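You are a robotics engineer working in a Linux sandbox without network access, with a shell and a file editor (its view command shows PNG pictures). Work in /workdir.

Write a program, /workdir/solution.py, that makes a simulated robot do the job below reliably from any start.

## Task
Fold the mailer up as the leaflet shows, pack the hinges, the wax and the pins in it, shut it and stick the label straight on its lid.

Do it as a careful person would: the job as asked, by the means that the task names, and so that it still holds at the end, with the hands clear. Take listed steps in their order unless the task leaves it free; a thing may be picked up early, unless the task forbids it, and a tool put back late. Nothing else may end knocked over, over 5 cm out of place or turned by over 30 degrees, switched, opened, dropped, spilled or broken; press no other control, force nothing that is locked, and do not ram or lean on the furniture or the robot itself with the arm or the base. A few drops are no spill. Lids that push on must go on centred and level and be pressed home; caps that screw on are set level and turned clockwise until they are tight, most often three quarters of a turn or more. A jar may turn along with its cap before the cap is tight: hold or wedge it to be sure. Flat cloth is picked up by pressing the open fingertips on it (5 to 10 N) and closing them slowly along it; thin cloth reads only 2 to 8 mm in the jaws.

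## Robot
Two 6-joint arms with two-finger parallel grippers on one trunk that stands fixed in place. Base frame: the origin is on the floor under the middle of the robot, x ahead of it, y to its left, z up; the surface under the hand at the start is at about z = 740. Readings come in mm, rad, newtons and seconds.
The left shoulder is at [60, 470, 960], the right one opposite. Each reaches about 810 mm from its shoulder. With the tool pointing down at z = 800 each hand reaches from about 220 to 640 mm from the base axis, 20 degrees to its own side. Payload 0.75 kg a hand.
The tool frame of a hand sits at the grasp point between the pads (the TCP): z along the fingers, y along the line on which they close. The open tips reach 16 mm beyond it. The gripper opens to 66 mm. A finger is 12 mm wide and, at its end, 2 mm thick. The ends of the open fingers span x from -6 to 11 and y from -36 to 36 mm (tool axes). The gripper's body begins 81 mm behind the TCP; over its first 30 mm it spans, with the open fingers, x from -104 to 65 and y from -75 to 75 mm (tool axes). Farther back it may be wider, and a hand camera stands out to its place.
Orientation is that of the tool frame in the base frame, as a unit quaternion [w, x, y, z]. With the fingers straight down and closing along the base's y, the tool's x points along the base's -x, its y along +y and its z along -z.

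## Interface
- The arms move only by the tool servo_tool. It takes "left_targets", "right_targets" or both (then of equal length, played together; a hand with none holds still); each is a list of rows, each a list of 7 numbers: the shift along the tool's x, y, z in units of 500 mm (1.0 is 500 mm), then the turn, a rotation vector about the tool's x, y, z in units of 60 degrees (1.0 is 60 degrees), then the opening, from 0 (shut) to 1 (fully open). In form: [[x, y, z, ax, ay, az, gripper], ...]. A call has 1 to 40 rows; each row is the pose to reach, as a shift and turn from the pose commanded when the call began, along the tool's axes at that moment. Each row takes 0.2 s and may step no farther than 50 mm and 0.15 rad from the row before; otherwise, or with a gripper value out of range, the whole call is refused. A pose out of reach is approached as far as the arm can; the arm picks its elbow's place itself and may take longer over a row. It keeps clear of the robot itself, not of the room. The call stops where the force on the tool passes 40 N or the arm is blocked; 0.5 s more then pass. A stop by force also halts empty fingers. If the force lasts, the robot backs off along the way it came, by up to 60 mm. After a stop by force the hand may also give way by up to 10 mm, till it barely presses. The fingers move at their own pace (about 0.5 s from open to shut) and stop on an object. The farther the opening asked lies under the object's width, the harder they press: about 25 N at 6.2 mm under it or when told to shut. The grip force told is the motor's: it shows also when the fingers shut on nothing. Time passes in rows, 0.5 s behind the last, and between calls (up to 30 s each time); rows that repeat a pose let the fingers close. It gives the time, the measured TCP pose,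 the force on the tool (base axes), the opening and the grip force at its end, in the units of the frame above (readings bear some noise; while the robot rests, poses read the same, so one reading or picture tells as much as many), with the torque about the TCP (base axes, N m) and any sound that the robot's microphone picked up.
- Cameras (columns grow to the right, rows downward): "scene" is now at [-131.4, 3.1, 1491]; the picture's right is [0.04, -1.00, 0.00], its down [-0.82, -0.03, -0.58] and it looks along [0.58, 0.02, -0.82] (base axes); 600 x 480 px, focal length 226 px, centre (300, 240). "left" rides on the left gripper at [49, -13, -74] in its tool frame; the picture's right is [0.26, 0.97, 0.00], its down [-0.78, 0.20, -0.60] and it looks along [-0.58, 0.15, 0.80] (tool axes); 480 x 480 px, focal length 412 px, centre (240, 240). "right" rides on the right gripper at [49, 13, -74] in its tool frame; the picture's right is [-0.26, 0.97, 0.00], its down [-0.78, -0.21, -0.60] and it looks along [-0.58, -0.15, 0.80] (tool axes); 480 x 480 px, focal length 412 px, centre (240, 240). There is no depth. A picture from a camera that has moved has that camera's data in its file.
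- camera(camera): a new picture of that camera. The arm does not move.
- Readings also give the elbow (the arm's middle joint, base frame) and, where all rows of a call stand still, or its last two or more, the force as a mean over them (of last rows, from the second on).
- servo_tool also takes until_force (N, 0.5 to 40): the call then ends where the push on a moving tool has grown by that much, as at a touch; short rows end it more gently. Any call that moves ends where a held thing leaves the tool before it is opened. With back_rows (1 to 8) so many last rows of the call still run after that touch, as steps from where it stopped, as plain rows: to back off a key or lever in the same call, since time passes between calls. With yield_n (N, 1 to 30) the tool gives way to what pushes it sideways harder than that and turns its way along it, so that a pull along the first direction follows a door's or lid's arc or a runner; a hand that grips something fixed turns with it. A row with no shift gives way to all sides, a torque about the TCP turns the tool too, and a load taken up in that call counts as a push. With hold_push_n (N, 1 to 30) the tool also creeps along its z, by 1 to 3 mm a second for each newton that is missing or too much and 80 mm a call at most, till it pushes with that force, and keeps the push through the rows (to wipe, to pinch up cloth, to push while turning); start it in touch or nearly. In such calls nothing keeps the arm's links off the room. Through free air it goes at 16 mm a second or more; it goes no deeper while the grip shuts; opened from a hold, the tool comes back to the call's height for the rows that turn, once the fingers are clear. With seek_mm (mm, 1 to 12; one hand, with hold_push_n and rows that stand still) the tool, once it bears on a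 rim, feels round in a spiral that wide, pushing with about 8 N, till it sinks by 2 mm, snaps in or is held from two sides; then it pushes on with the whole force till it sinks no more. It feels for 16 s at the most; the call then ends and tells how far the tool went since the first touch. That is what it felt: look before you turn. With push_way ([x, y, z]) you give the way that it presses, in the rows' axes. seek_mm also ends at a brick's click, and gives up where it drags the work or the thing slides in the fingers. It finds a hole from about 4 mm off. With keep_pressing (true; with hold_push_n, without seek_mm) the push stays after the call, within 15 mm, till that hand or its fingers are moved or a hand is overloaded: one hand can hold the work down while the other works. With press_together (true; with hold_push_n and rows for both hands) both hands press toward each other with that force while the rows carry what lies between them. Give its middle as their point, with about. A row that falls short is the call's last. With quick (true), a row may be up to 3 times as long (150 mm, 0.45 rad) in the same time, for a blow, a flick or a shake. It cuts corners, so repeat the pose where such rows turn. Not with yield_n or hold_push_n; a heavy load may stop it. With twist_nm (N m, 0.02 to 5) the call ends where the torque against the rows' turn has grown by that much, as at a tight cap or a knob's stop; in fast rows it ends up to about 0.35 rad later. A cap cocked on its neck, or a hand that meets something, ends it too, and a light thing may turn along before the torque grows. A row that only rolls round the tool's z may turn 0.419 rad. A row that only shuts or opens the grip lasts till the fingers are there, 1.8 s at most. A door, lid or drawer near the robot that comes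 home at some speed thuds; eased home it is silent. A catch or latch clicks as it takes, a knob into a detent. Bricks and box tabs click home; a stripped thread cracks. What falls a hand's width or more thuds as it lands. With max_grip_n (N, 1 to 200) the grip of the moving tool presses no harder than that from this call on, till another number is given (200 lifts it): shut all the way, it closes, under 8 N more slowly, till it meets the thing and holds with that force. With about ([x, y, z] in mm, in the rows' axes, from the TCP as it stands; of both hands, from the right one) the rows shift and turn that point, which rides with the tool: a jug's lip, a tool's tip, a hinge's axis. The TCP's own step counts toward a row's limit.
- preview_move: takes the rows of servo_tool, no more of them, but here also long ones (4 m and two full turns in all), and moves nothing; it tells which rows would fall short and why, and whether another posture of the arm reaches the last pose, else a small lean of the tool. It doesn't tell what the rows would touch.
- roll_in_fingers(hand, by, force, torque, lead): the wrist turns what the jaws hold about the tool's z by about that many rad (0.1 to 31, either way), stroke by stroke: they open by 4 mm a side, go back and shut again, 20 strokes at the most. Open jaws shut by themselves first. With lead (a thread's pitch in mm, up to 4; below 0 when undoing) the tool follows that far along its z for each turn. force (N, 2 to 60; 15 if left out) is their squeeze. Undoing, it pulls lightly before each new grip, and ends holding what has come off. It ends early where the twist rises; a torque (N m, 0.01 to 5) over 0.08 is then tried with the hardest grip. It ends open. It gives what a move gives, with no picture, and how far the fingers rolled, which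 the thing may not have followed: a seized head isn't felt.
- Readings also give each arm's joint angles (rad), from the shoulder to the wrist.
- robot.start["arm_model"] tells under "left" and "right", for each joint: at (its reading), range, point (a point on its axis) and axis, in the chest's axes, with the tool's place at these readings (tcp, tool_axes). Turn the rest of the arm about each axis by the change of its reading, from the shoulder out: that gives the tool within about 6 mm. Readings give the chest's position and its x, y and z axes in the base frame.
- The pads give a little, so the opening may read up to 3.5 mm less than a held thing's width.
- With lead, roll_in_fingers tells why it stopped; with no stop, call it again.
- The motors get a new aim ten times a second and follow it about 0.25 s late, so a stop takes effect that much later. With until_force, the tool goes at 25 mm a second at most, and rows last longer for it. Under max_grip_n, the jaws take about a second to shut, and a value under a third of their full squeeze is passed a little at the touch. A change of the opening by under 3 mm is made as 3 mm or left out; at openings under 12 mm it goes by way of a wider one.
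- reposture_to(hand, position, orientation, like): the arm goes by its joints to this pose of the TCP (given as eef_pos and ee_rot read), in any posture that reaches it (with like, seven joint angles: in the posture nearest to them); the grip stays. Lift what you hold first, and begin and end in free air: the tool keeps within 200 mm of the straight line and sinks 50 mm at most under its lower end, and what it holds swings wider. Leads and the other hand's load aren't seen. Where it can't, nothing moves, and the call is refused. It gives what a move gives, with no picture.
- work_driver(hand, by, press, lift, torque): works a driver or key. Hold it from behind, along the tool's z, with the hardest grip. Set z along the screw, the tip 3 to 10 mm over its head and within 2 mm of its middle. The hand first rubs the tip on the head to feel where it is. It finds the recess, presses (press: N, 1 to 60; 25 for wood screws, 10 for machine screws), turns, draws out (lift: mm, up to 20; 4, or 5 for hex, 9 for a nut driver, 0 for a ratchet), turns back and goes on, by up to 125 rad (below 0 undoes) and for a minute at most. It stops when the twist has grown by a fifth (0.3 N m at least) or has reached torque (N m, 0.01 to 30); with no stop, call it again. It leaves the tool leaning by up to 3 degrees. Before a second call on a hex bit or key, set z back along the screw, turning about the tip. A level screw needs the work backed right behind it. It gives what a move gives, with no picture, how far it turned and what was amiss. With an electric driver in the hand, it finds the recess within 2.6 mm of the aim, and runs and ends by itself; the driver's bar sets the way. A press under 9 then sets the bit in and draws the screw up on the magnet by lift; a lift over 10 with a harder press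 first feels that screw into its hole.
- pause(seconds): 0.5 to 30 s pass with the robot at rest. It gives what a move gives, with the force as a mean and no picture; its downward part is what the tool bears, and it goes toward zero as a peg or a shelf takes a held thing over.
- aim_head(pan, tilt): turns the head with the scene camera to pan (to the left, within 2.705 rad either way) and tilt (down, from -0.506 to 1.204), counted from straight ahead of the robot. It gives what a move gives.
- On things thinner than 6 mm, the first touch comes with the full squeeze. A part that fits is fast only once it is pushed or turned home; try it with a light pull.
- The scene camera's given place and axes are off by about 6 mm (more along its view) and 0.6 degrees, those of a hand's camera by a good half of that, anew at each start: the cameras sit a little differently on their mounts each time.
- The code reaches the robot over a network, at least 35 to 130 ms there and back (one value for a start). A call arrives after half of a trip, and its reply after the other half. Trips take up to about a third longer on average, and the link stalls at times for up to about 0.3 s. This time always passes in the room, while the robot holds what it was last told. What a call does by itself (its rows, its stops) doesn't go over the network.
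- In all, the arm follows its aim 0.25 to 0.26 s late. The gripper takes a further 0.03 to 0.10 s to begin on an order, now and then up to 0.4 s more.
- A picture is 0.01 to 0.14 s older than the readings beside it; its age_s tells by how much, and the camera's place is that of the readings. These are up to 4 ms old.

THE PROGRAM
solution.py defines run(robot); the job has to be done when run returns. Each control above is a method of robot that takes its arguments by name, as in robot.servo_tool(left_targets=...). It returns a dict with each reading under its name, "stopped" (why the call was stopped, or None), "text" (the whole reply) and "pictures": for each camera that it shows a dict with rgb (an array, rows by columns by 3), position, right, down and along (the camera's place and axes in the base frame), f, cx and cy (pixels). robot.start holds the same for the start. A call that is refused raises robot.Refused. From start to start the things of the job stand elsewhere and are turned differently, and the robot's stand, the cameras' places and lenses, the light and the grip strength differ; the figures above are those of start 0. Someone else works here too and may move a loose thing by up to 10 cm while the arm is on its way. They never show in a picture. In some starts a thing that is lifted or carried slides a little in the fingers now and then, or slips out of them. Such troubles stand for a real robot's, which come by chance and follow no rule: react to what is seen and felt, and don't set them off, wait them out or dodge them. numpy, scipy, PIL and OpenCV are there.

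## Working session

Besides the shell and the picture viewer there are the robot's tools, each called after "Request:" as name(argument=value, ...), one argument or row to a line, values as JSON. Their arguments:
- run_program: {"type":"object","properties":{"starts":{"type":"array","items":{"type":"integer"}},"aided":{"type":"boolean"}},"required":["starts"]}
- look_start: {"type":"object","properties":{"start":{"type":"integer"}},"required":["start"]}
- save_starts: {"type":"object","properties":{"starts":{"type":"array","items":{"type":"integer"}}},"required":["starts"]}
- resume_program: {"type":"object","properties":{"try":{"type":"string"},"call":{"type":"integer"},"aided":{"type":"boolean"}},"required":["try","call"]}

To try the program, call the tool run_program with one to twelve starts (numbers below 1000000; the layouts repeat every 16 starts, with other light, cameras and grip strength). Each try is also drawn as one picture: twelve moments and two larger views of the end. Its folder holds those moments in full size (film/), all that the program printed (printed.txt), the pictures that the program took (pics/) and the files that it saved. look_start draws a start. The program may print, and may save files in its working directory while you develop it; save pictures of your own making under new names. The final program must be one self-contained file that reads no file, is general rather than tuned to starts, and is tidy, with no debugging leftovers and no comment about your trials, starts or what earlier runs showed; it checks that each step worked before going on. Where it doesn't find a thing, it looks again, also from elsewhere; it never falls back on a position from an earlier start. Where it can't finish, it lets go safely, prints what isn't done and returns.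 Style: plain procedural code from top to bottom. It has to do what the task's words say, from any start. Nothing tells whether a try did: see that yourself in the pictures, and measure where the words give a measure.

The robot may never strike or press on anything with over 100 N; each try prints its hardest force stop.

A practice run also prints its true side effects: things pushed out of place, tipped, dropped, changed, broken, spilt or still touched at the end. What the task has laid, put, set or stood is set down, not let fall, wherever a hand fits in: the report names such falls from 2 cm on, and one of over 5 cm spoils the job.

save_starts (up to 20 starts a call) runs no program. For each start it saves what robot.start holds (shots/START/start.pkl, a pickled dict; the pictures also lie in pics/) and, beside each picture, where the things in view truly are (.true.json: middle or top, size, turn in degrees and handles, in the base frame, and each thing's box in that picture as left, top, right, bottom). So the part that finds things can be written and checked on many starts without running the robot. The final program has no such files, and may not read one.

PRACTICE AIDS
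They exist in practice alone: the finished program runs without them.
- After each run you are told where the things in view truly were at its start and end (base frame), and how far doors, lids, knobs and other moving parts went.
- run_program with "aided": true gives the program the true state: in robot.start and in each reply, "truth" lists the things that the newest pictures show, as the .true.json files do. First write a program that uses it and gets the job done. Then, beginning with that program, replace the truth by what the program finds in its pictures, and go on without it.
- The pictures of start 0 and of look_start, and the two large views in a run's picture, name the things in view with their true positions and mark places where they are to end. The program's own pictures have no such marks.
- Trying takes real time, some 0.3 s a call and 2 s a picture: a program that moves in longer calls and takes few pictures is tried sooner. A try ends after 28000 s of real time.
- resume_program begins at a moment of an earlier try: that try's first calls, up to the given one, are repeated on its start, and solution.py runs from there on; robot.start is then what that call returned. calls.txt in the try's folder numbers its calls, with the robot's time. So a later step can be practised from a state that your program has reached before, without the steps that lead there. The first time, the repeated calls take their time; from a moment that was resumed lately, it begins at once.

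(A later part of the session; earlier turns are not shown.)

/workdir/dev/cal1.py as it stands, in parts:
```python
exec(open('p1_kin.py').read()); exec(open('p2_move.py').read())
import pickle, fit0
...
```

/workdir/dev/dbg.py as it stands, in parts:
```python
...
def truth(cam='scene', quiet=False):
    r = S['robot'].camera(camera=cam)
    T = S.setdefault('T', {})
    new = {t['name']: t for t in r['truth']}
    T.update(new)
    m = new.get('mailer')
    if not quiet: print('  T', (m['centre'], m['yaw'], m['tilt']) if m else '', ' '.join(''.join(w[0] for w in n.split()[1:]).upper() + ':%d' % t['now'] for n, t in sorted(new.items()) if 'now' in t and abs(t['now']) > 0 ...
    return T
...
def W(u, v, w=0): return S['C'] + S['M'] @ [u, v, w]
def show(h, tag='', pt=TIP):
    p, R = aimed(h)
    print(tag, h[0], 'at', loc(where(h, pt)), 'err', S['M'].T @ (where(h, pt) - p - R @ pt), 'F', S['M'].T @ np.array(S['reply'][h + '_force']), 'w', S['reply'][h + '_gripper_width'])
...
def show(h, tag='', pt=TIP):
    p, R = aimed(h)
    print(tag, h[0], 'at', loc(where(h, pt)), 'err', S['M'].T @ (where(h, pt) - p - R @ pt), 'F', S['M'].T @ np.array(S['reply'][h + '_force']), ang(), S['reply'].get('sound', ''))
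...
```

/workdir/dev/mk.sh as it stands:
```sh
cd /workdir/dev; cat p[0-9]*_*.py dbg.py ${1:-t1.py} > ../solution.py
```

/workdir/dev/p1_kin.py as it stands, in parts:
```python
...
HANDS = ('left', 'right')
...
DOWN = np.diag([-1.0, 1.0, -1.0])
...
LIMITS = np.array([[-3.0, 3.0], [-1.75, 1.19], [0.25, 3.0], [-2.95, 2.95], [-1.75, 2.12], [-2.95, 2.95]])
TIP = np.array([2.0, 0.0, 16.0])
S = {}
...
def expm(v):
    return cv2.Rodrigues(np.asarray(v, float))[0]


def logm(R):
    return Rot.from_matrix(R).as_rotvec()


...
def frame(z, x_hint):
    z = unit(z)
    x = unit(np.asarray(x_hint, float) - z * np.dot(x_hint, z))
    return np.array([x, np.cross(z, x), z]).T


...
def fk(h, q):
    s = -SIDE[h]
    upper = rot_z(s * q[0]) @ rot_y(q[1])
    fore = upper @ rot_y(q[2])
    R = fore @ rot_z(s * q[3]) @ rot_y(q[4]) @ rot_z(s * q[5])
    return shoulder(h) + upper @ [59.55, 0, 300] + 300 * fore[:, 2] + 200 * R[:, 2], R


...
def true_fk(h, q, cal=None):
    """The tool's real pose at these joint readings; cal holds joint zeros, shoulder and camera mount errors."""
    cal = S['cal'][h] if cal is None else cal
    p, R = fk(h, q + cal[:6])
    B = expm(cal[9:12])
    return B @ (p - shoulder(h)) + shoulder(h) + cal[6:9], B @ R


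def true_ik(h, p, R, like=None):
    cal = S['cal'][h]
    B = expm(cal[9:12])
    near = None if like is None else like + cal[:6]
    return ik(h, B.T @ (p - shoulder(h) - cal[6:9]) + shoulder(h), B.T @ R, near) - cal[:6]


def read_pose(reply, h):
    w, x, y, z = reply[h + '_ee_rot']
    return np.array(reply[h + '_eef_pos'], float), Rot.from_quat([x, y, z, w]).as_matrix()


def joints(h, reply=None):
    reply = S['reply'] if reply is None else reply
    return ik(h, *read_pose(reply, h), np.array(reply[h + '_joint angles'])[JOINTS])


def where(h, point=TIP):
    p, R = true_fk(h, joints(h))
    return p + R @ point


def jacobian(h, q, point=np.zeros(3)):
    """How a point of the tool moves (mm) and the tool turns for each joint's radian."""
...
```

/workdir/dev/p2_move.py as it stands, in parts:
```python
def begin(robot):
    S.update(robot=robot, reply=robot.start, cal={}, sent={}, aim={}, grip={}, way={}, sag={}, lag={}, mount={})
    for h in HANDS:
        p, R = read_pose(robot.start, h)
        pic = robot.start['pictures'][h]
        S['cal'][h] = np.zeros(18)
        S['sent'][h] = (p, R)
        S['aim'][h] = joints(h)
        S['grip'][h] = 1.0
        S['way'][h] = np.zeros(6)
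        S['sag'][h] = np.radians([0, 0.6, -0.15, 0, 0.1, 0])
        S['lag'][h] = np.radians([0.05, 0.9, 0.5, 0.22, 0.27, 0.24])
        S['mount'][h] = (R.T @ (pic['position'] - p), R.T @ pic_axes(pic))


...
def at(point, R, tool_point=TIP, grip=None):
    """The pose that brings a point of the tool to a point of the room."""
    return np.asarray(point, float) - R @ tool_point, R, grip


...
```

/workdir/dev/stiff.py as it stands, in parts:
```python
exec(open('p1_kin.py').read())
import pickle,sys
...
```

Request:
run_program(
  starts=[7],
  aided=true,
)

```text
start 7: the program ran to its end; ended at 41 s after 35 calls; force stops 5, the hardest at 47 N; side effects: none; picture: runs/011_start7/film.png
truly, at the start (base frame, mm): mailer middle [365.0, 29.0, 741.0], turned -107.0 degrees; hinges middle [320.0, 397.0, 753.0], turned -41.0 degrees; mailer inside top [369.0, 28.0, 743.0], turned -107.0 degrees; wax middle [482.0, 465.0, 750.0], turned -83.0 degrees; pins middle [619.0, 186.0, 752.0], turned 80.0 degrees; label middle [417.0, -301.0, 815.0], turned -75.0 degrees; mailer left inner wall middle [420.0, 207.0, 741.0], turned to 0.0 degrees (shut 90.0, open 0.0); mailer left wall top middle [411.0, 179.0, 741.0], turned to 0.0 degrees (shut 90.0, open 0.0); mailer left front ear middle [324.0, 166.0, 741.0], turned to -0.0 degrees (shut 90.0, open 0.0); mailer left outer wall middle [402.0, 149.0, 741.0], turned to -0.0 degrees (shut 90.0, open 0.0); mailer right front ear middle [253.0, -61.0, 741.0], turned to -0.0 degrees (shut 90.0, open 0.0); mailer right outer wall middle [327.0, -92.0, 741.0], turned to -0.0 degrees (shut 90.0, open 0.0); mailer front wall middle [287.0, 53.0, 741.0], turned to 0.0 degrees (shut 90.0, open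 0.0); mailer right wall top middle [318.0, -121.0, 741.0], turned to 0.0 degrees (shut 90.0, open 0.0); mailer left back ear middle [477.0, 118.0, 741.0], turned to 0.0 degrees (shut 90.0, open 0.0); mailer right inner wall middle [309.0, -150.0, 741.0], turned to 0.0 degrees (shut 90.0, open 0.0)
truly, at the end (base frame, mm): mailer middle [365.0, 29.0, 741.0], turned -107.0 degrees; hinges middle [320.0, 397.0, 753.0], turned -41.0 degrees; mailer inside top [369.0, 28.0, 743.0], turned -107.0 degrees; wax middle [482.0, 465.0, 750.0], turned -83.0 degrees; pins middle [619.0, 186.0, 752.0], turned 80.0 degrees; label middle [417.0, -301.0, 815.0], turned -75.0 degrees; mailer left inner wall middle [420.0, 207.0, 741.0], turned to 0.0 degrees (shut 90.0, open 0.0); mailer left wall top middle [411.0, 179.0, 741.0], turned to 0.0 degrees (shut 90.0, open 0.0); mailer left front ear middle [324.0, 166.0, 741.0], turned to -0.0 degrees (shut 90.0, open 0.0); mailer left outer wall middle [402.0, 149.0, 741.0], turned to -0.0 degrees (shut 90.0, open 0.0); mailer left back ear middle [477.0, 118.0, 741.0], turned to 0.0 degrees (shut 90.0, open 0.0); mailer front wall middle [287.0, 53.0, 741.0], turned to 0.0 degrees (shut 90.0, open 0.0); mailer left lid wing middle [552.0, 83.0, 741.0], turned to 0.0 degrees (shut 90.0, open 0.0); mailer back wall middle [443.0, 4.0, 741.0], turned to -0.0 degrees (shut 90.0, open 0.0); label feeder middle [464.0, -288.0, 777.0], turned -75.0 degrees; mailer right inner wall middle [309.0, -150.0, 741.0], turned to 0.0 degrees (shut 90.0, open 0.0)
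truly, parts that move: mailer left inner wall turns from 90 (shut) to 0 (open) degrees: 0 at the start, 0 to 0 on the way, 0 at the end; mailer left wall top turns from 90 (shut) to 0 (open) degrees: 0 at the start, 0 to 0 on the way, 0 at the end; mailer left front ear turns from 90 (shut) to 0 (open) degrees: -0 at the start, -0 to -0 on the way, -0 at the end; mailer left outer wall turns from 90 (shut) to 0 (open) degrees: -0 at the start, -0 to -0 on the way, -0 at the end; mailer right front ear turns from 90 (shut) to 0 (open) degrees: -0 at the start, -0 to -0 on the way, -0 at the end; mailer right outer wall turns from 90 (shut) to 0 (open) degrees: -0 at the start, -0 to -0 on the way, -0 at the end; mailer front wall turns from 90 (shut) to 0 (open) degrees: 0 at the start, 0 to 0 on the way, 0 at the end; mailer right wall top turns from 90 (shut) to 0 (open) degrees: 0 at the start, 0 to 0 on the way, 0 at the end
gs are from after the stop); the commanded pose is now the measured one stopped in row 1 (left hand): the force on the tool passed its limit at 40 N (the readings are from after the stop); the commanded pose is now the measured one
(0, 0, -25) [ 0.16 -3.11 -0.41  0.52  2.3  -0.51] [-0.04 -0.13 -0.    0.04  0.05  0.04] [-0.1  0.1  0.5]
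STOP stopped in row 2 (left hand): the force on the tool passed its limit at 42 N (the readings are from after the stop); the commanded pose is now the measured one stopped in row 2 (left hand): the force on the tool passed its limit at 42 N (the readings are from after the stop); the commanded pose is now the measured one
(5, 0, -25) [ 0.73 -3.55  0.74 -0.16  1.44  0.61] [-0.02 -1.57 -0.39  0.02  0.12 -0.  ] [-1.   0.7  4.8]
STOP stopped in row 2 (left hand): the force on the tool passed its limit at 42 N (the readings are from after the stop); the commanded pose is now the measured one stopped in row 2 (left hand): the force on the tool passed its limit at 42 N (the readings are from after the stop); the commanded pose is now the measured one
(10, 0, -25) [ 0.9  -3.81  1.36  0.65  1.58 -0.25] [ 0.18 -1.15  0.23  0.11  0.45  0.05] [-2.2  0.7  4.5]
STOP stopped in row 2 (left hand): the force on the tool passed its limit at 47 N (the readings are from after the stop); the commanded pose is now the measured one stopped in row 2 (left hand): the force on the tool passed its limit at 47 N (the readings are from after the stop); the commanded pose is now the measured one
(0, 0, -25) [ 0.33 -3.12 -0.18 -0.22  1.86  0.04] [-0.26 -2.26 -0.35 -0.05  0.2  -0.01] [-1.8  1.9  7.1]
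(-10, 0, -25) [-0.51 -2.56 -1.12 -0.1   1.02 -0.5 ] [ -0.65 -11.44  -4.87   0.01  -0.17  -0.06] [-1.3  3.1 32.5]
(0, 0, -25) [ 0.32 -3.16  0.24 -0.08  0.95  0.32] [  0.52 -10.2    0.01   0.16   2.17  -0.01] [-13.6   6.8  35.4]
(0, 10, -25) [ 1.51 -2.64 -0.91  0.11  1.55  0.93] [  1.65 -12.35  -3.82   0.61   0.91   0.04] [-7.9 -0.2 37.4]
STOP stopped in row 2 (left hand): the force on the tool passed its limit at 42 N (the readings are from after the stop); the commanded pose is now the measured one stopped in row 2 (left hand): the force on the tool passed its limit at 42 N (the readings are from after the stop); the commanded pose is now the measured one
(0, -10, -25) [-1.13 -3.72  1.38  0.96  0.53 -2.65] [-0.44 -3.38 -1.54 -0.09  0.07 -0.06] [0.6 1.3 9.9]
(0, 0, 20) [ 0.14  0.86  0.14 -0.14 -0.52  0.36] [-0.37  0.67 -0.97 -0.   -0.84  0.05] [ 3.6 -1.2 -4.1]
```

```bash
cd /workdir; cat $(ls -d runs/* | tail -1)/printed.txt | head -n -19
```

```text
[ 28.76  17.6  120.12   8.32  34.98  28.33]
-2 [-0.08  0.66  0.17  0.33 -0.21 -0.03] [-0.14 -0.17 -2.18  0.1  -1.08  0.06] [ 5.8 -2.9 -1.8]
0 [-0.3  -0.97  1.04  0.16 -0.18 -0.3 ] [ 0.17  0.22  1.89 -0.02  0.91  0.  ] [-5.   2.4  1.2]
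0.4 [-0.09 -0.81  0.98 -0.07 -0.7  -0.36] [ 0.    0.51  2.   -0.14  0.89 -0.05] [-4.5  2.9  0.4]
0.8 [-0.04 -0.76  0.66 -0.6  -0.27  0.3 ] [-0.06  0.01  1.3  -0.13  0.68 -0.05] [-3.3  2.4  1.4]
1.2 [-0.18 -0.68  0.58  0.26 -0.38  0.11] [0.21 0.23 1.62 0.01 0.77 0.02] [-4.3  2.   0.9]
0.8 [ 0.24 -0.3   0.16 -0.01  0.03  0.61] [-0.04  0.05  0.33 -0.01  0.12  0.01] [-0.8  0.6  0.1]
0.4 [ 0.15  0.1  -0.16  0.48  0.07 -0.16] [-0.14  0.05 -1.21  0.06 -0.62  0.03] [ 3.5 -1.8 -1.4]
0 [ 0.25  0.52 -0.2  -0.03  0.18  0.39] [-0.02  0.07 -1.39  0.1  -0.69  0.04] [ 3.9 -2.4 -1.6]
-0.4 [ 0.19  0.84 -0.46  0.04  0.3   0.58] [ 0.22  0.32 -1.54  0.21 -0.84  0.04] [ 4.4 -3.4 -2.7]
-0.8 [ 0.26  0.93 -0.59  0.03  0.43  0.5 ] [-0.13  0.5  -1.08  0.05 -0.65  0.04] [ 3.9 -2.  -2.7]
-1.2 [ 0.09  0.9  -0.6  -0.04  0.46  0.45] [ 0.03  0.35 -1.43  0.1  -0.82  0.04] [ 4.4 -2.7 -2.7]
-1.6 [ 0.12  0.74 -0.54  0.55  0.51 -0.37] [ 0.14  0.23 -1.73  0.05 -0.94 -0.04] [ 5.  -3.1 -2.6]
-1.2 [-0.08  0.33 -0.1   0.3   0.08  0.  ] [-0.43  0.36 -0.01 -0.07 -0.25  0.06] [ 0.9  0.6 -1.6]
-0.8 [-0.04 -0.12  0.22 -0.18  0.13  0.24] [ 0.04  0.43  1.24 -0.1   0.44 -0.05] [-2.8  1.6 -0.4]
-0.4 [-0.19 -0.47  0.44  0.4  -0.21 -0.43] [ 0.49  0.49  2.02 -0.01  0.88 -0.05] [-5.3  1.7  0.3]
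0 [-0.13 -0.54  0.62  0.04 -0.58  0.05] [-0.    0.04  1.03 -0.07  0.46 -0.02] [-2.8  1.7  0.8]
0.4 [-0.18 -0.59  0.47 -0.15 -0.14 -0.12] [ 0.18 -0.    1.11 -0.05  0.56 -0.04] [-3.2  1.5  1.1]
0.8 [-0.1  -0.5   0.45 -0.32 -0.27  0.14] [ 0.01  0.08  1.39 -0.12  0.65 -0.04] [-3.6  2.3  1.1]
```

```bash
cd /workdir/dev; python3 - <<'EOF'
s=open('p2_move.py').read()
a=s.index('def at(')
s=s[:a]+'''def at(point, R, tool_point=TIP, grip=None, push=(0, 0, 0)):
    """A way point: a point of the tool at a point of the room, pushing there with a force (N)."""
    return np.asarray(point, float) - R @ tool_point, R, grip, np.asarray(push, float), tool_point


def trace(h, points, step):
    """Rows of joint angles, opening and extra deflection along straight lines through the way points."""
    q, grip, push = S['aim'][h], S['grip'][h], S['push'][h]
    p, R = true_fk(h, q)
    rows = []
    for p1, R1, grip1, push1, tool_point in points:
        spin = logm(R.T @ R1)
        a, b = p + R @ tool_point, p1 + R1 @ tool_point
        n = int(np.ceil(max(1, np.linalg.norm(b - a) / step, np.linalg.norm(spin) / min(0.11, step / 120), np.linalg.norm(push1 - push) / 4)))
        grip = grip if grip1 is None else grip1
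        for t in np.arange(1, n + 1) / n:
            Rt, force = R @ expm(spin * t), push + (push1 - push) * t
            q = true_ik(h, a + (b - a) * t - Rt @ tool_point, Rt, q)
            rows.append((q, grip, force, jacobian(h, q, tool_point)[:3].T @ force / 1000 / STIFFNESS))
        p, R, push = p1, R1, push1
    return rows


def play(rows, slack=False, **options):
    """Sends rows to one or both arms, leading each joint by the lag that its friction causes."""
    count = max(len(r) for r in rows.values())
    for first in range(0, count, 40):
        targets, ends = {}, {}
        for h in rows:
            p0, R0 = S['sent'][h]
            q0, way, out = S['aim'][h], S['way'][h], []
            for i in range(first, min(first + 40, count)):
                q, grip, force, deflection = rows[h][min(i, len(rows[h]) - 1)]
                way = np.zeros(6) if slack else np.clip(way + (q - q0) / np.radians(0.06), -1, 1)
                p, R = fk(h, q + way * S['lag'][h] - S['sag'][h] + deflection)
                out.append([*map(float, R0.T @ (p - p0) / 500), *map(float, logm(R0.T @ R) / np.radians(60)), float(grip)])
                q0 = q
            targets[h + '_targets'] = out
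            ends[h] = ((p, R), q0, way, grip, force)
        S['reply'] = reply = S['robot'].servo_tool(**targets, **options)
        for h in rows:
            S['sent'][h], S['aim'][h], S['way'][h], S['grip'][h], S['push'][h] = ends[h]
        if reply['stopped'] or 'short' in reply['text']:
            print('STOP', reply['text'].split('\\n')[-1])
            for h in rows:
                S['sent'][h], S['aim'][h], S['push'][h] = read_pose(reply, h), joints(h), np.zeros(3)
            return False
    return True


def move(h, *points, step=25, **options):
    return play({h: trace(h, points, step)}, **options)


def settle(h, tolerance=0.8, tries=3):
    """In free air: steers the joints on to their aim."""
    goal, sag = S['aim'][h], S['sag'][h]
    for k in range(tries):
        q = joints(h)
        if np.linalg.norm(fk(h, goal)[0] - fk(h, q)[0]) < tolerance:
            break
        short = np.sign(goal - q) == np.sign(S['way'][h])
        S['sag'][h] = S['sag'][h] + np.clip(q - goal, -0.02, 0.02) * short
        S['aim'][h] = q
        play({h: [(goal, S['grip'][h], np.zeros(3), np.zeros(6))]})
    S['sag'][h] = sag

'''
s=s.replace("grip={}, way={}","grip={}, push={}, way={}").replace("S['grip'][h] = 1.0\n","S['grip'][h] = 1.0\n        S['push'][h] = np.zeros(3)\n")
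s=s.replace("[0, 0.6, -0.15, 0, 0.1, 0]","[0, 0.35, -0.05, 0, 0.1, 0]").replace("[0.05, 0.9, 0.5, 0.22, 0.27, 0.24]","[0.1, 0.8, 0.5, 0.15, 0.28, 0.15]")
open('p2_move.py','w').write(s)
s=open('p1_kin.py').read()
s=s.replace("TIP = np","STIFFNESS = np.array([50.0, 265.0, 227.0, 14.0, 40.0, 10.0])\nTIP = np")
open('p1_kin.py','w').write(s)
EOF
cat > t1.py <<'EOF'

def run(robot):
    begin(robot)
    c = pickle.load(open('/workdir/dev/cals.pkl', 'rb'))[7]
    S['cal'] = {h: c[h] for h in HANDS}; S['C'], S['M'] = c['pose']; M = S['M']
    move('right', at([300, -300, 1000], DOWN))
    move('left', at([300, 300, 1000], DOWN))
    R = frame(M @ [-0.55, -0.1, -0.8], [-1, 0, 0])
    move('right', at(W(65, 25, 100), R, grip=0), at(W(65, 25, 10), R)); settle('right'); move('right', at(W(65, 25, 3), R, push=(0, 0, -16))); show('right')
    h = 'left'
    e = np.radians(78)
    R = frame(M @ [0.15, np.cos(e), -np.sin(e)], M @ [-1, 0, 0])
    R = frame(M @ [0, np.cos(e), -np.sin(e)], M @ [-1, 0, 0])
    ft = np.array([2, -33 * np.sign(R[2, 1]), 16.])
    move(h, at(W(-50, -115, 100), R, ft, 1)); truth('scene')
    def arc(a, r, f=0): 
        d = np.array([0, -np.cos(np.radians(a)), np.sin(np.radians(a))])
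        return at(W(-50, -54, 0.5) + M @ d * r, R, ft, push=-f * M @ d)
    fw = lambda: {t['name']: t for t in S['reply']['truth']}['mailer front wall']['now']
    for top in (30, 50, 70):
        move(h, at(W(-50, -112, 30), R, ft), at(W(-50, -112, 6), R, ft)); settle(h)
        move(h, at(W(-50, -112, 0), R, ft, push=(0, 0, -3))); show(h, 'down', ft)
        move(h, at(where(h, ft), R, ft), slack=True); show(h, 'slack', ft)
        move(h, arc(0, 55, 4), slack=True); show(h, 'in', ft)
        for a in [4] + list(range(10, top + 1, 20)):
            move(h, arc(a, 55, 3.5), step=5); show(h, a, ft)
        move(h, arc(top, 75)); show(h, 'off', ft)
        move(h, arc(top / 2, 75), arc(20, 75))
        if fw() > 14: break
    e = np.radians(55)
    R = frame(M @ [0, np.cos(e), -np.sin(e)], M @ [-1, 0, 0])
    move(h, arc(10, 75), arc(3, 65), arc(5, 45), step=10)
    for top in (60, 90, 110, 130, 150):
        move(h, *[arc(a, 45) for a in range(20, top + 1, 10)]); show(h, top, ft)
        move(h, *[arc(a, 45) for a in range(top, 19, -10)]); show(h, 'back', ft)
    S['reply'] = robot.pause(seconds=10); show(h)
    truth()
EOF
sh mk.sh
```

```text
(no output)
```

Request:
run_program(
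  starts=[7],
  aided=true,
)

```text
start 7: the program ran to its end; ended at 94 s after 61 calls; force stops 0; side effects: parcel is still touched; picture: runs/012_start7/film.png
truly, at the start (base frame, mm): mailer middle [365.0, 29.0, 741.0], turned -107.0 degrees; hinges middle [320.0, 397.0, 753.0], turned -41.0 degrees; mailer inside top [369.0, 28.0, 743.0], turned -107.0 degrees; wax middle [482.0, 465.0, 750.0], turned -83.0 degrees; pins middle [619.0, 186.0, 752.0], turned 80.0 degrees; label middle [417.0, -301.0, 815.0], turned -75.0 degrees; mailer left inner wall middle [420.0, 207.0, 741.0], turned to 0.0 degrees (shut 90.0, open 0.0); mailer left wall top middle [411.0, 179.0, 741.0], turned to 0.0 degrees (shut 90.0, open 0.0); mailer left front ear middle [324.0, 166.0, 741.0], turned to -0.0 degrees (shut 90.0, open 0.0); mailer left outer wall middle [402.0, 149.0, 741.0], turned to -0.0 degrees (shut 90.0, open 0.0); mailer right front ear middle [253.0, -61.0, 741.0], turned to -0.0 degrees (shut 90.0, open 0.0); mailer right outer wall middle [327.0, -92.0, 741.0], turned to -0.0 degrees (shut 90.0, open 0.0); mailer front wall middle [287.0, 53.0, 741.0], turned to 0.0 degrees (shut 90.0, open 0.0); mailer right wall top middle [318.0, -121.0, 741.0], turned to 0.0 degrees (shut 90.0, open 0.0); mailer left back ear middle [477.0, 118.0, 741.0], turned to 0.0 degrees (shut 90.0, open 0.0); mailer right inner wall middle [309.0, -150.0, 741.0], turned to 0.0 degrees (shut 90.0, open 0.0)
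truly, at the end (base frame, mm): mailer middle [370.0, 29.0, 741.0], turned -110.0 degrees; hinges middle [320.0, 397.0, 753.0], turned -41.0 degrees; mailer inside top [373.0, 28.0, 743.0], turned -110.0 degrees; wax middle [482.0, 465.0, 750.0], turned -83.0 degrees; pins middle [619.0, 186.0, 752.0], turned 80.0 degrees; label middle [417.0, -301.0, 815.0], turned -75.0 degrees; mailer front wall middle [293.0, 57.0, 742.0], turned to 0.0 degrees (shut 90.0, open 0.0); mailer right outer wall middle [327.0, -89.0, 742.0], turned to 0.0 degrees (shut 90.0, open 0.0); mailer right back ear middle [405.0, -109.0, 742.0], turned to 0.0 degrees (shut 90.0, open 0.0); mailer right wall top middle [317.0, -118.0, 742.0], turned to -0.0 degrees (shut 90.0, open 0.0); mailer back wall middle [446.0, 2.0, 741.0], turned to 0.0 degrees (shut 90.0, open 0.0); mailer right inner wall middle [307.0, -147.0, 742.0], turned to -0.0 degrees (shut 90.0, open 0.0); mailer right front ear middle [254.0, -55.0, 742.0], turned to 0.0 degrees (shut 90.0, open 0.0); mailer left outer wall middle [412.0, 148.0, 742.0], turned to 0.0 degrees (shut 90.0, open 0.0); mailer lid middle [522.0, -25.0, 741.0], turned to -0.0 degrees (shut 90.0, open 0.0); mailer left wall top middle [422.0, 177.0, 742.0], turned to -0.0 degrees (shut 90.0, open 0.0)
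truly, parts that move: mailer left inner wall turns from 90 (shut) to 0 (open) degrees: 0 at the start, 0 to 0 on the way, 0 at the end; mailer left wall top turns from 90 (shut) to 0 (open) degrees: 0 at the start, 0 to 0 on the way, -0 at the end; mailer left front ear turns from 90 (shut) to 0 (open) degrees: -0 at the start, -0 to -0 on the way, 0 at the end; mailer left outer wall turns from 90 (shut) to 0 (open) degrees: -0 at the start, -0 to -0 on the way, 0 at the end; mailer right front ear turns from 90 (shut) to 0 (open) degrees: -0 at the start, -0 to -0 on the way, 0 at the end; mailer right outer wall turns from 90 (shut) to 0 (open) degrees: -0 at the start, -0 to -0 on the way, 0 at the end; mailer front wall turns from 90 (shut) to 0 (open) degrees: 0 at the start, 0 to 0.3 on the way, 0 at the end; mailer right wall top turns from 90 (shut) to 0 (open) degrees: 0 at the start, 0 to 0 on the way, -0 at the end
9.0, 0)  
30 l at [-55.6 -90.1  29.1] err [-5.6 11.5  1.1] F [-0.5 -0.4 -3.4] ([368.0, 29.0, 741.0], -109.0, 0)  
50 l at [-55.6 -81.9  41.8] err [-5.6  7.5 -0.8] F [-0.1 -0.6 -4. ] ([368.0, 29.0, 741.0], -109.0, 0)  
off l at [-49.7 -99.7  57.3] err [ 0.3  2.6 -0.7] F [ 4.4  4.5 -2. ] ([368.0, 29.0, 741.0], -109.0, 0)  
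down l at [ -52.  -113.5   -1.3] err [-2.  -1.5 -1.3] F [ 0.4 -0.3 11.5] ([368.0, 29.0, 741.0], -109.0, 0)  
slack l at [ -52.  -113.5   -1.2] err [0.1 0.  0.2] F [ 0.2 -1.6  2.7] ([368.0, 29.0, 741.0], -109.0, 0)  
in l at [ -56.9 -101.7    1.2] err [-6.9  7.3  0.7] F [-2.7 -6.   0.3] ([369.0, 29.0, 741.0], -110.0, 0)  
4 l at [-56.9 -97.2   4.4] err [-6.9 11.7  0. ] F [-0.8 -1.2 -3.6] ([369.0, 29.0, 741.0], -110.0, 0)  
10 l at [-56.5 -95.3  11.8] err [-6.5 12.9  1.7] F [-0.3 -0.5 -3.8] ([369.0, 29.0, 741.0], -110.0, 0)  
30 l at [-56.4 -90.4  29.9] err [-6.4 11.3  1.9] F [ 0.   0.9 -3.3] ([369.0, 29.0, 741.0], -110.0, 0)  
50 l at [-56.5 -81.2  42. ] err [-6.5  8.2 -0.7] F [-0.6  0.1 -3.2] ([369.0, 29.0, 741.0], -110.0, 0)  
70 l at [-56.  -69.6  48.9] err [-6.   3.2 -3.3] F [-3.3 -5.   0.6] ([369.0, 29.0, 741.0], -110.0, 0)  
off l at [-51.1 -78.6  70.3] err [-1.1  1.  -0.6] F [ 4.1  4.  -2.8] ([369.0, 29.0, 741.0], -110.0, 0)  
STOP head pan, tilt: [-0.026, 0.86]
60 l at [-47.1 -82.4  38.2] err [ 2.9 -5.9 -1.3] F [-0.5 -0.1 -3.8] ([369.0, 29.0, 741.0], -110.0, 0)  
back l at [ -49.4 -100.8   15.2] err [ 0.6 -4.5 -0.7] F [0.6 0.7 1.6] ([369.0, 29.0, 741.0], -110.0, 0)  
90 l at [-48.8 -58.   43.3] err [ 1.2 -4.  -2.2] F [-3.  -3.2  1.6] ([369.0, 29.0, 741.0], -110.0, 0)  
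back l at [ -49.1 -102.    13. ] err [ 0.9 -5.8 -2.9] F [1.2 0.5 1.9] ([369.0, 29.0, 741.0], -110.0, 0)  
110 l at [-47.7 -42.2  42.1] err [ 2.3 -3.6 -0.7] F [-4.1 -3.3  1.4] ([369.0, 29.0, 741.0], -110.0, 0)  
back l at [ -49.1 -102.2   14.5] err [ 0.9 -5.9 -1.3] F [0.9 0.6 1.7] ([369.0, 29.0, 741.0], -110.0, 0)  
130 l at [-48.4 -30.7  32.8] err [ 1.6 -5.7 -2.2] F [-3.1 -4.1  1.9] ([369.0, 29.0, 741.0], -110.0, 0)  
back l at [ -49.8 -101.1   15. ] err [ 0.2 -4.8 -0.9] F [0.2 0.3 1.5] ([369.0, 29.0, 741.0], -110.0, 0)  
150 l at [-44.7 -21.6  21.8] err [ 5.3 -6.5 -1.2] F [-1.9 -2.8  2.5] ([369.0, 29.0, 741.0], -110.0, 0)  
back l at [ -49.8 -101.3   13.2] err [ 0.2 -5.1 -2.7] F [1.5 0.8 1.8] ([369.0, 29.0, 741.0], -110.0, 0)  
 l at [-50.1 -75.8  30.3] err [-0.1 -6.5 -4.5] F [-0.4 -0.8  1.9] ([370.0, 29.0, 741.0], -110.0, 0)  
  T ([370.0, 29.0, 741.0], -110.0, 0)
```

```bash
cd /workdir; cat $(ls -d runs/* | tail -1)/printed.txt | head -n -18
```

```text
 r at [66.5 26.6  3.3] err [1.5 1.6 0.3] F [ 7.4 -2.4 27.1] ([365.0, 29.0, 741.0], -107.0, 0)  
  T ([365.0, 29.0, 741.0], -107.0, 0) 
down l at [ -52.3 -111.9   -1.2] err [-2.3  0.1 -1.2] F [-5.7 -6.8  9.6] ([365.0, 29.0, 741.0], -107.0, 0)  
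slack l at [ -52.4 -111.8   -1.1] err [-0.   0.1  0.1] F [ 0.  -0.4  2.9] ([365.0, 29.0, 741.0], -107.0, 0)  
in l at [ -55.9 -105.3   -0.3] err [-5.9  3.7 -0.8] F [-2.5 -5.7 -1.5] ([367.0, 29.0, 741.0], -108.0, 0)  
4 l at [-57.3 -98.8   6.4] err [-7.3 10.1  2.1] F [ 0.3 -0.1 -2.6] ([368.0, 29.0, 741.0], -109.0, 0)  
10 l at [-55.8 -95.4  12.1] err [-5.8 12.7  2. ] F [-0.2  0.6 -4. ] ([368.0, 29.0, 741.0], -109.0, 0)  
30 l at [-56.1 -90.2  28.4] err [-6.1 11.5  0.4] F [ 0.7 -1.3 -4.3] ([368.0, 29.0, 741.0], -109.0, 0)  
off l at [ -53.3 -116.7   36.2] err [-3.3  2.3 -1.8] F [ 4.   4.9 -2.8] ([368.0, 29.0, 741.0], -109.0, 0)  
down l at [ -52.5 -114.4   -1.3] err [-2.5 -2.4 -1.3] F [1.2 0.3 8.5] ([368.0, 29.0, 741.0], -109.0, 0)  
slack l at [ -52.5 -114.4   -1.3] err [0.  0.  0.1] F [ 0.5 -0.7  2. ] ([368.0, 29.0, 741.0], -109.0, 0)  
in l at [-57.5 -94.2   5.1] err [-7.5 14.8  4.6] F [-2.6 -4.   0.2] ([368.0, 29.0, 741.0], -109.0, 0)  
4 l at [-58.6 -95.6   6.9] err [-8.6 13.3  2.6] F [-0.5 -0.6 -2.9] ([368.0, 29.0, 741.0], -109.0, 0)  
10 l at [-56.7 -93.9  13.5] err [-6.7 14.2  3.5] F [ 1.4  2.1 -2.5] ([368.0, 29.0, 741.0], -109.0, 0)  
30 l at [-55.6 -90.1  29.1] err [-5.6 11.5  1.1] F [-0.5 -0.4 -3.4] ([368.0, 29.0, 741.0], -109.0, 0)  
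50 l at [-55.6 -81.9  41.8] err [-5.6  7.5 -0.8] F [-0.1 -0.6 -4. ] ([368.0, 29.0, 741.0], -109.0, 0)  
off l at [-49.7 -99.7  57.3] err [ 0.3  2.6 -0.7] F [ 4.4  4.5 -2. ] ([368.0, 29.0, 741.0], -109.0, 0)  
down l at [ -52.  -113.5   -1.3] err [-2.  -1.5 -1.3] F [ 0.4 -0.3 11.5] ([368.0, 29.0, 741.0], -109.0, 0)  
slack l at [ -52.  -113.5   -1.2] err [0.1 0.  0.2] F [ 0.2 -1.6  2.7] ([368.0, 29.0, 741.0], -109.0, 0)  
in l at [ -56.9 -101.7    1.2] err [-6.9  7.3  0.7] F [-2.7 -6.   0.3] ([369.0, 29.0, 741.0], -110.0, 0)  
4 l at [-56.9 -97.2   4.4] err [-6.9 11.7  0. ] F [-0.8 -1.2 -3.6] ([369.0, 29.0, 741.0], -110.0, 0)  
```

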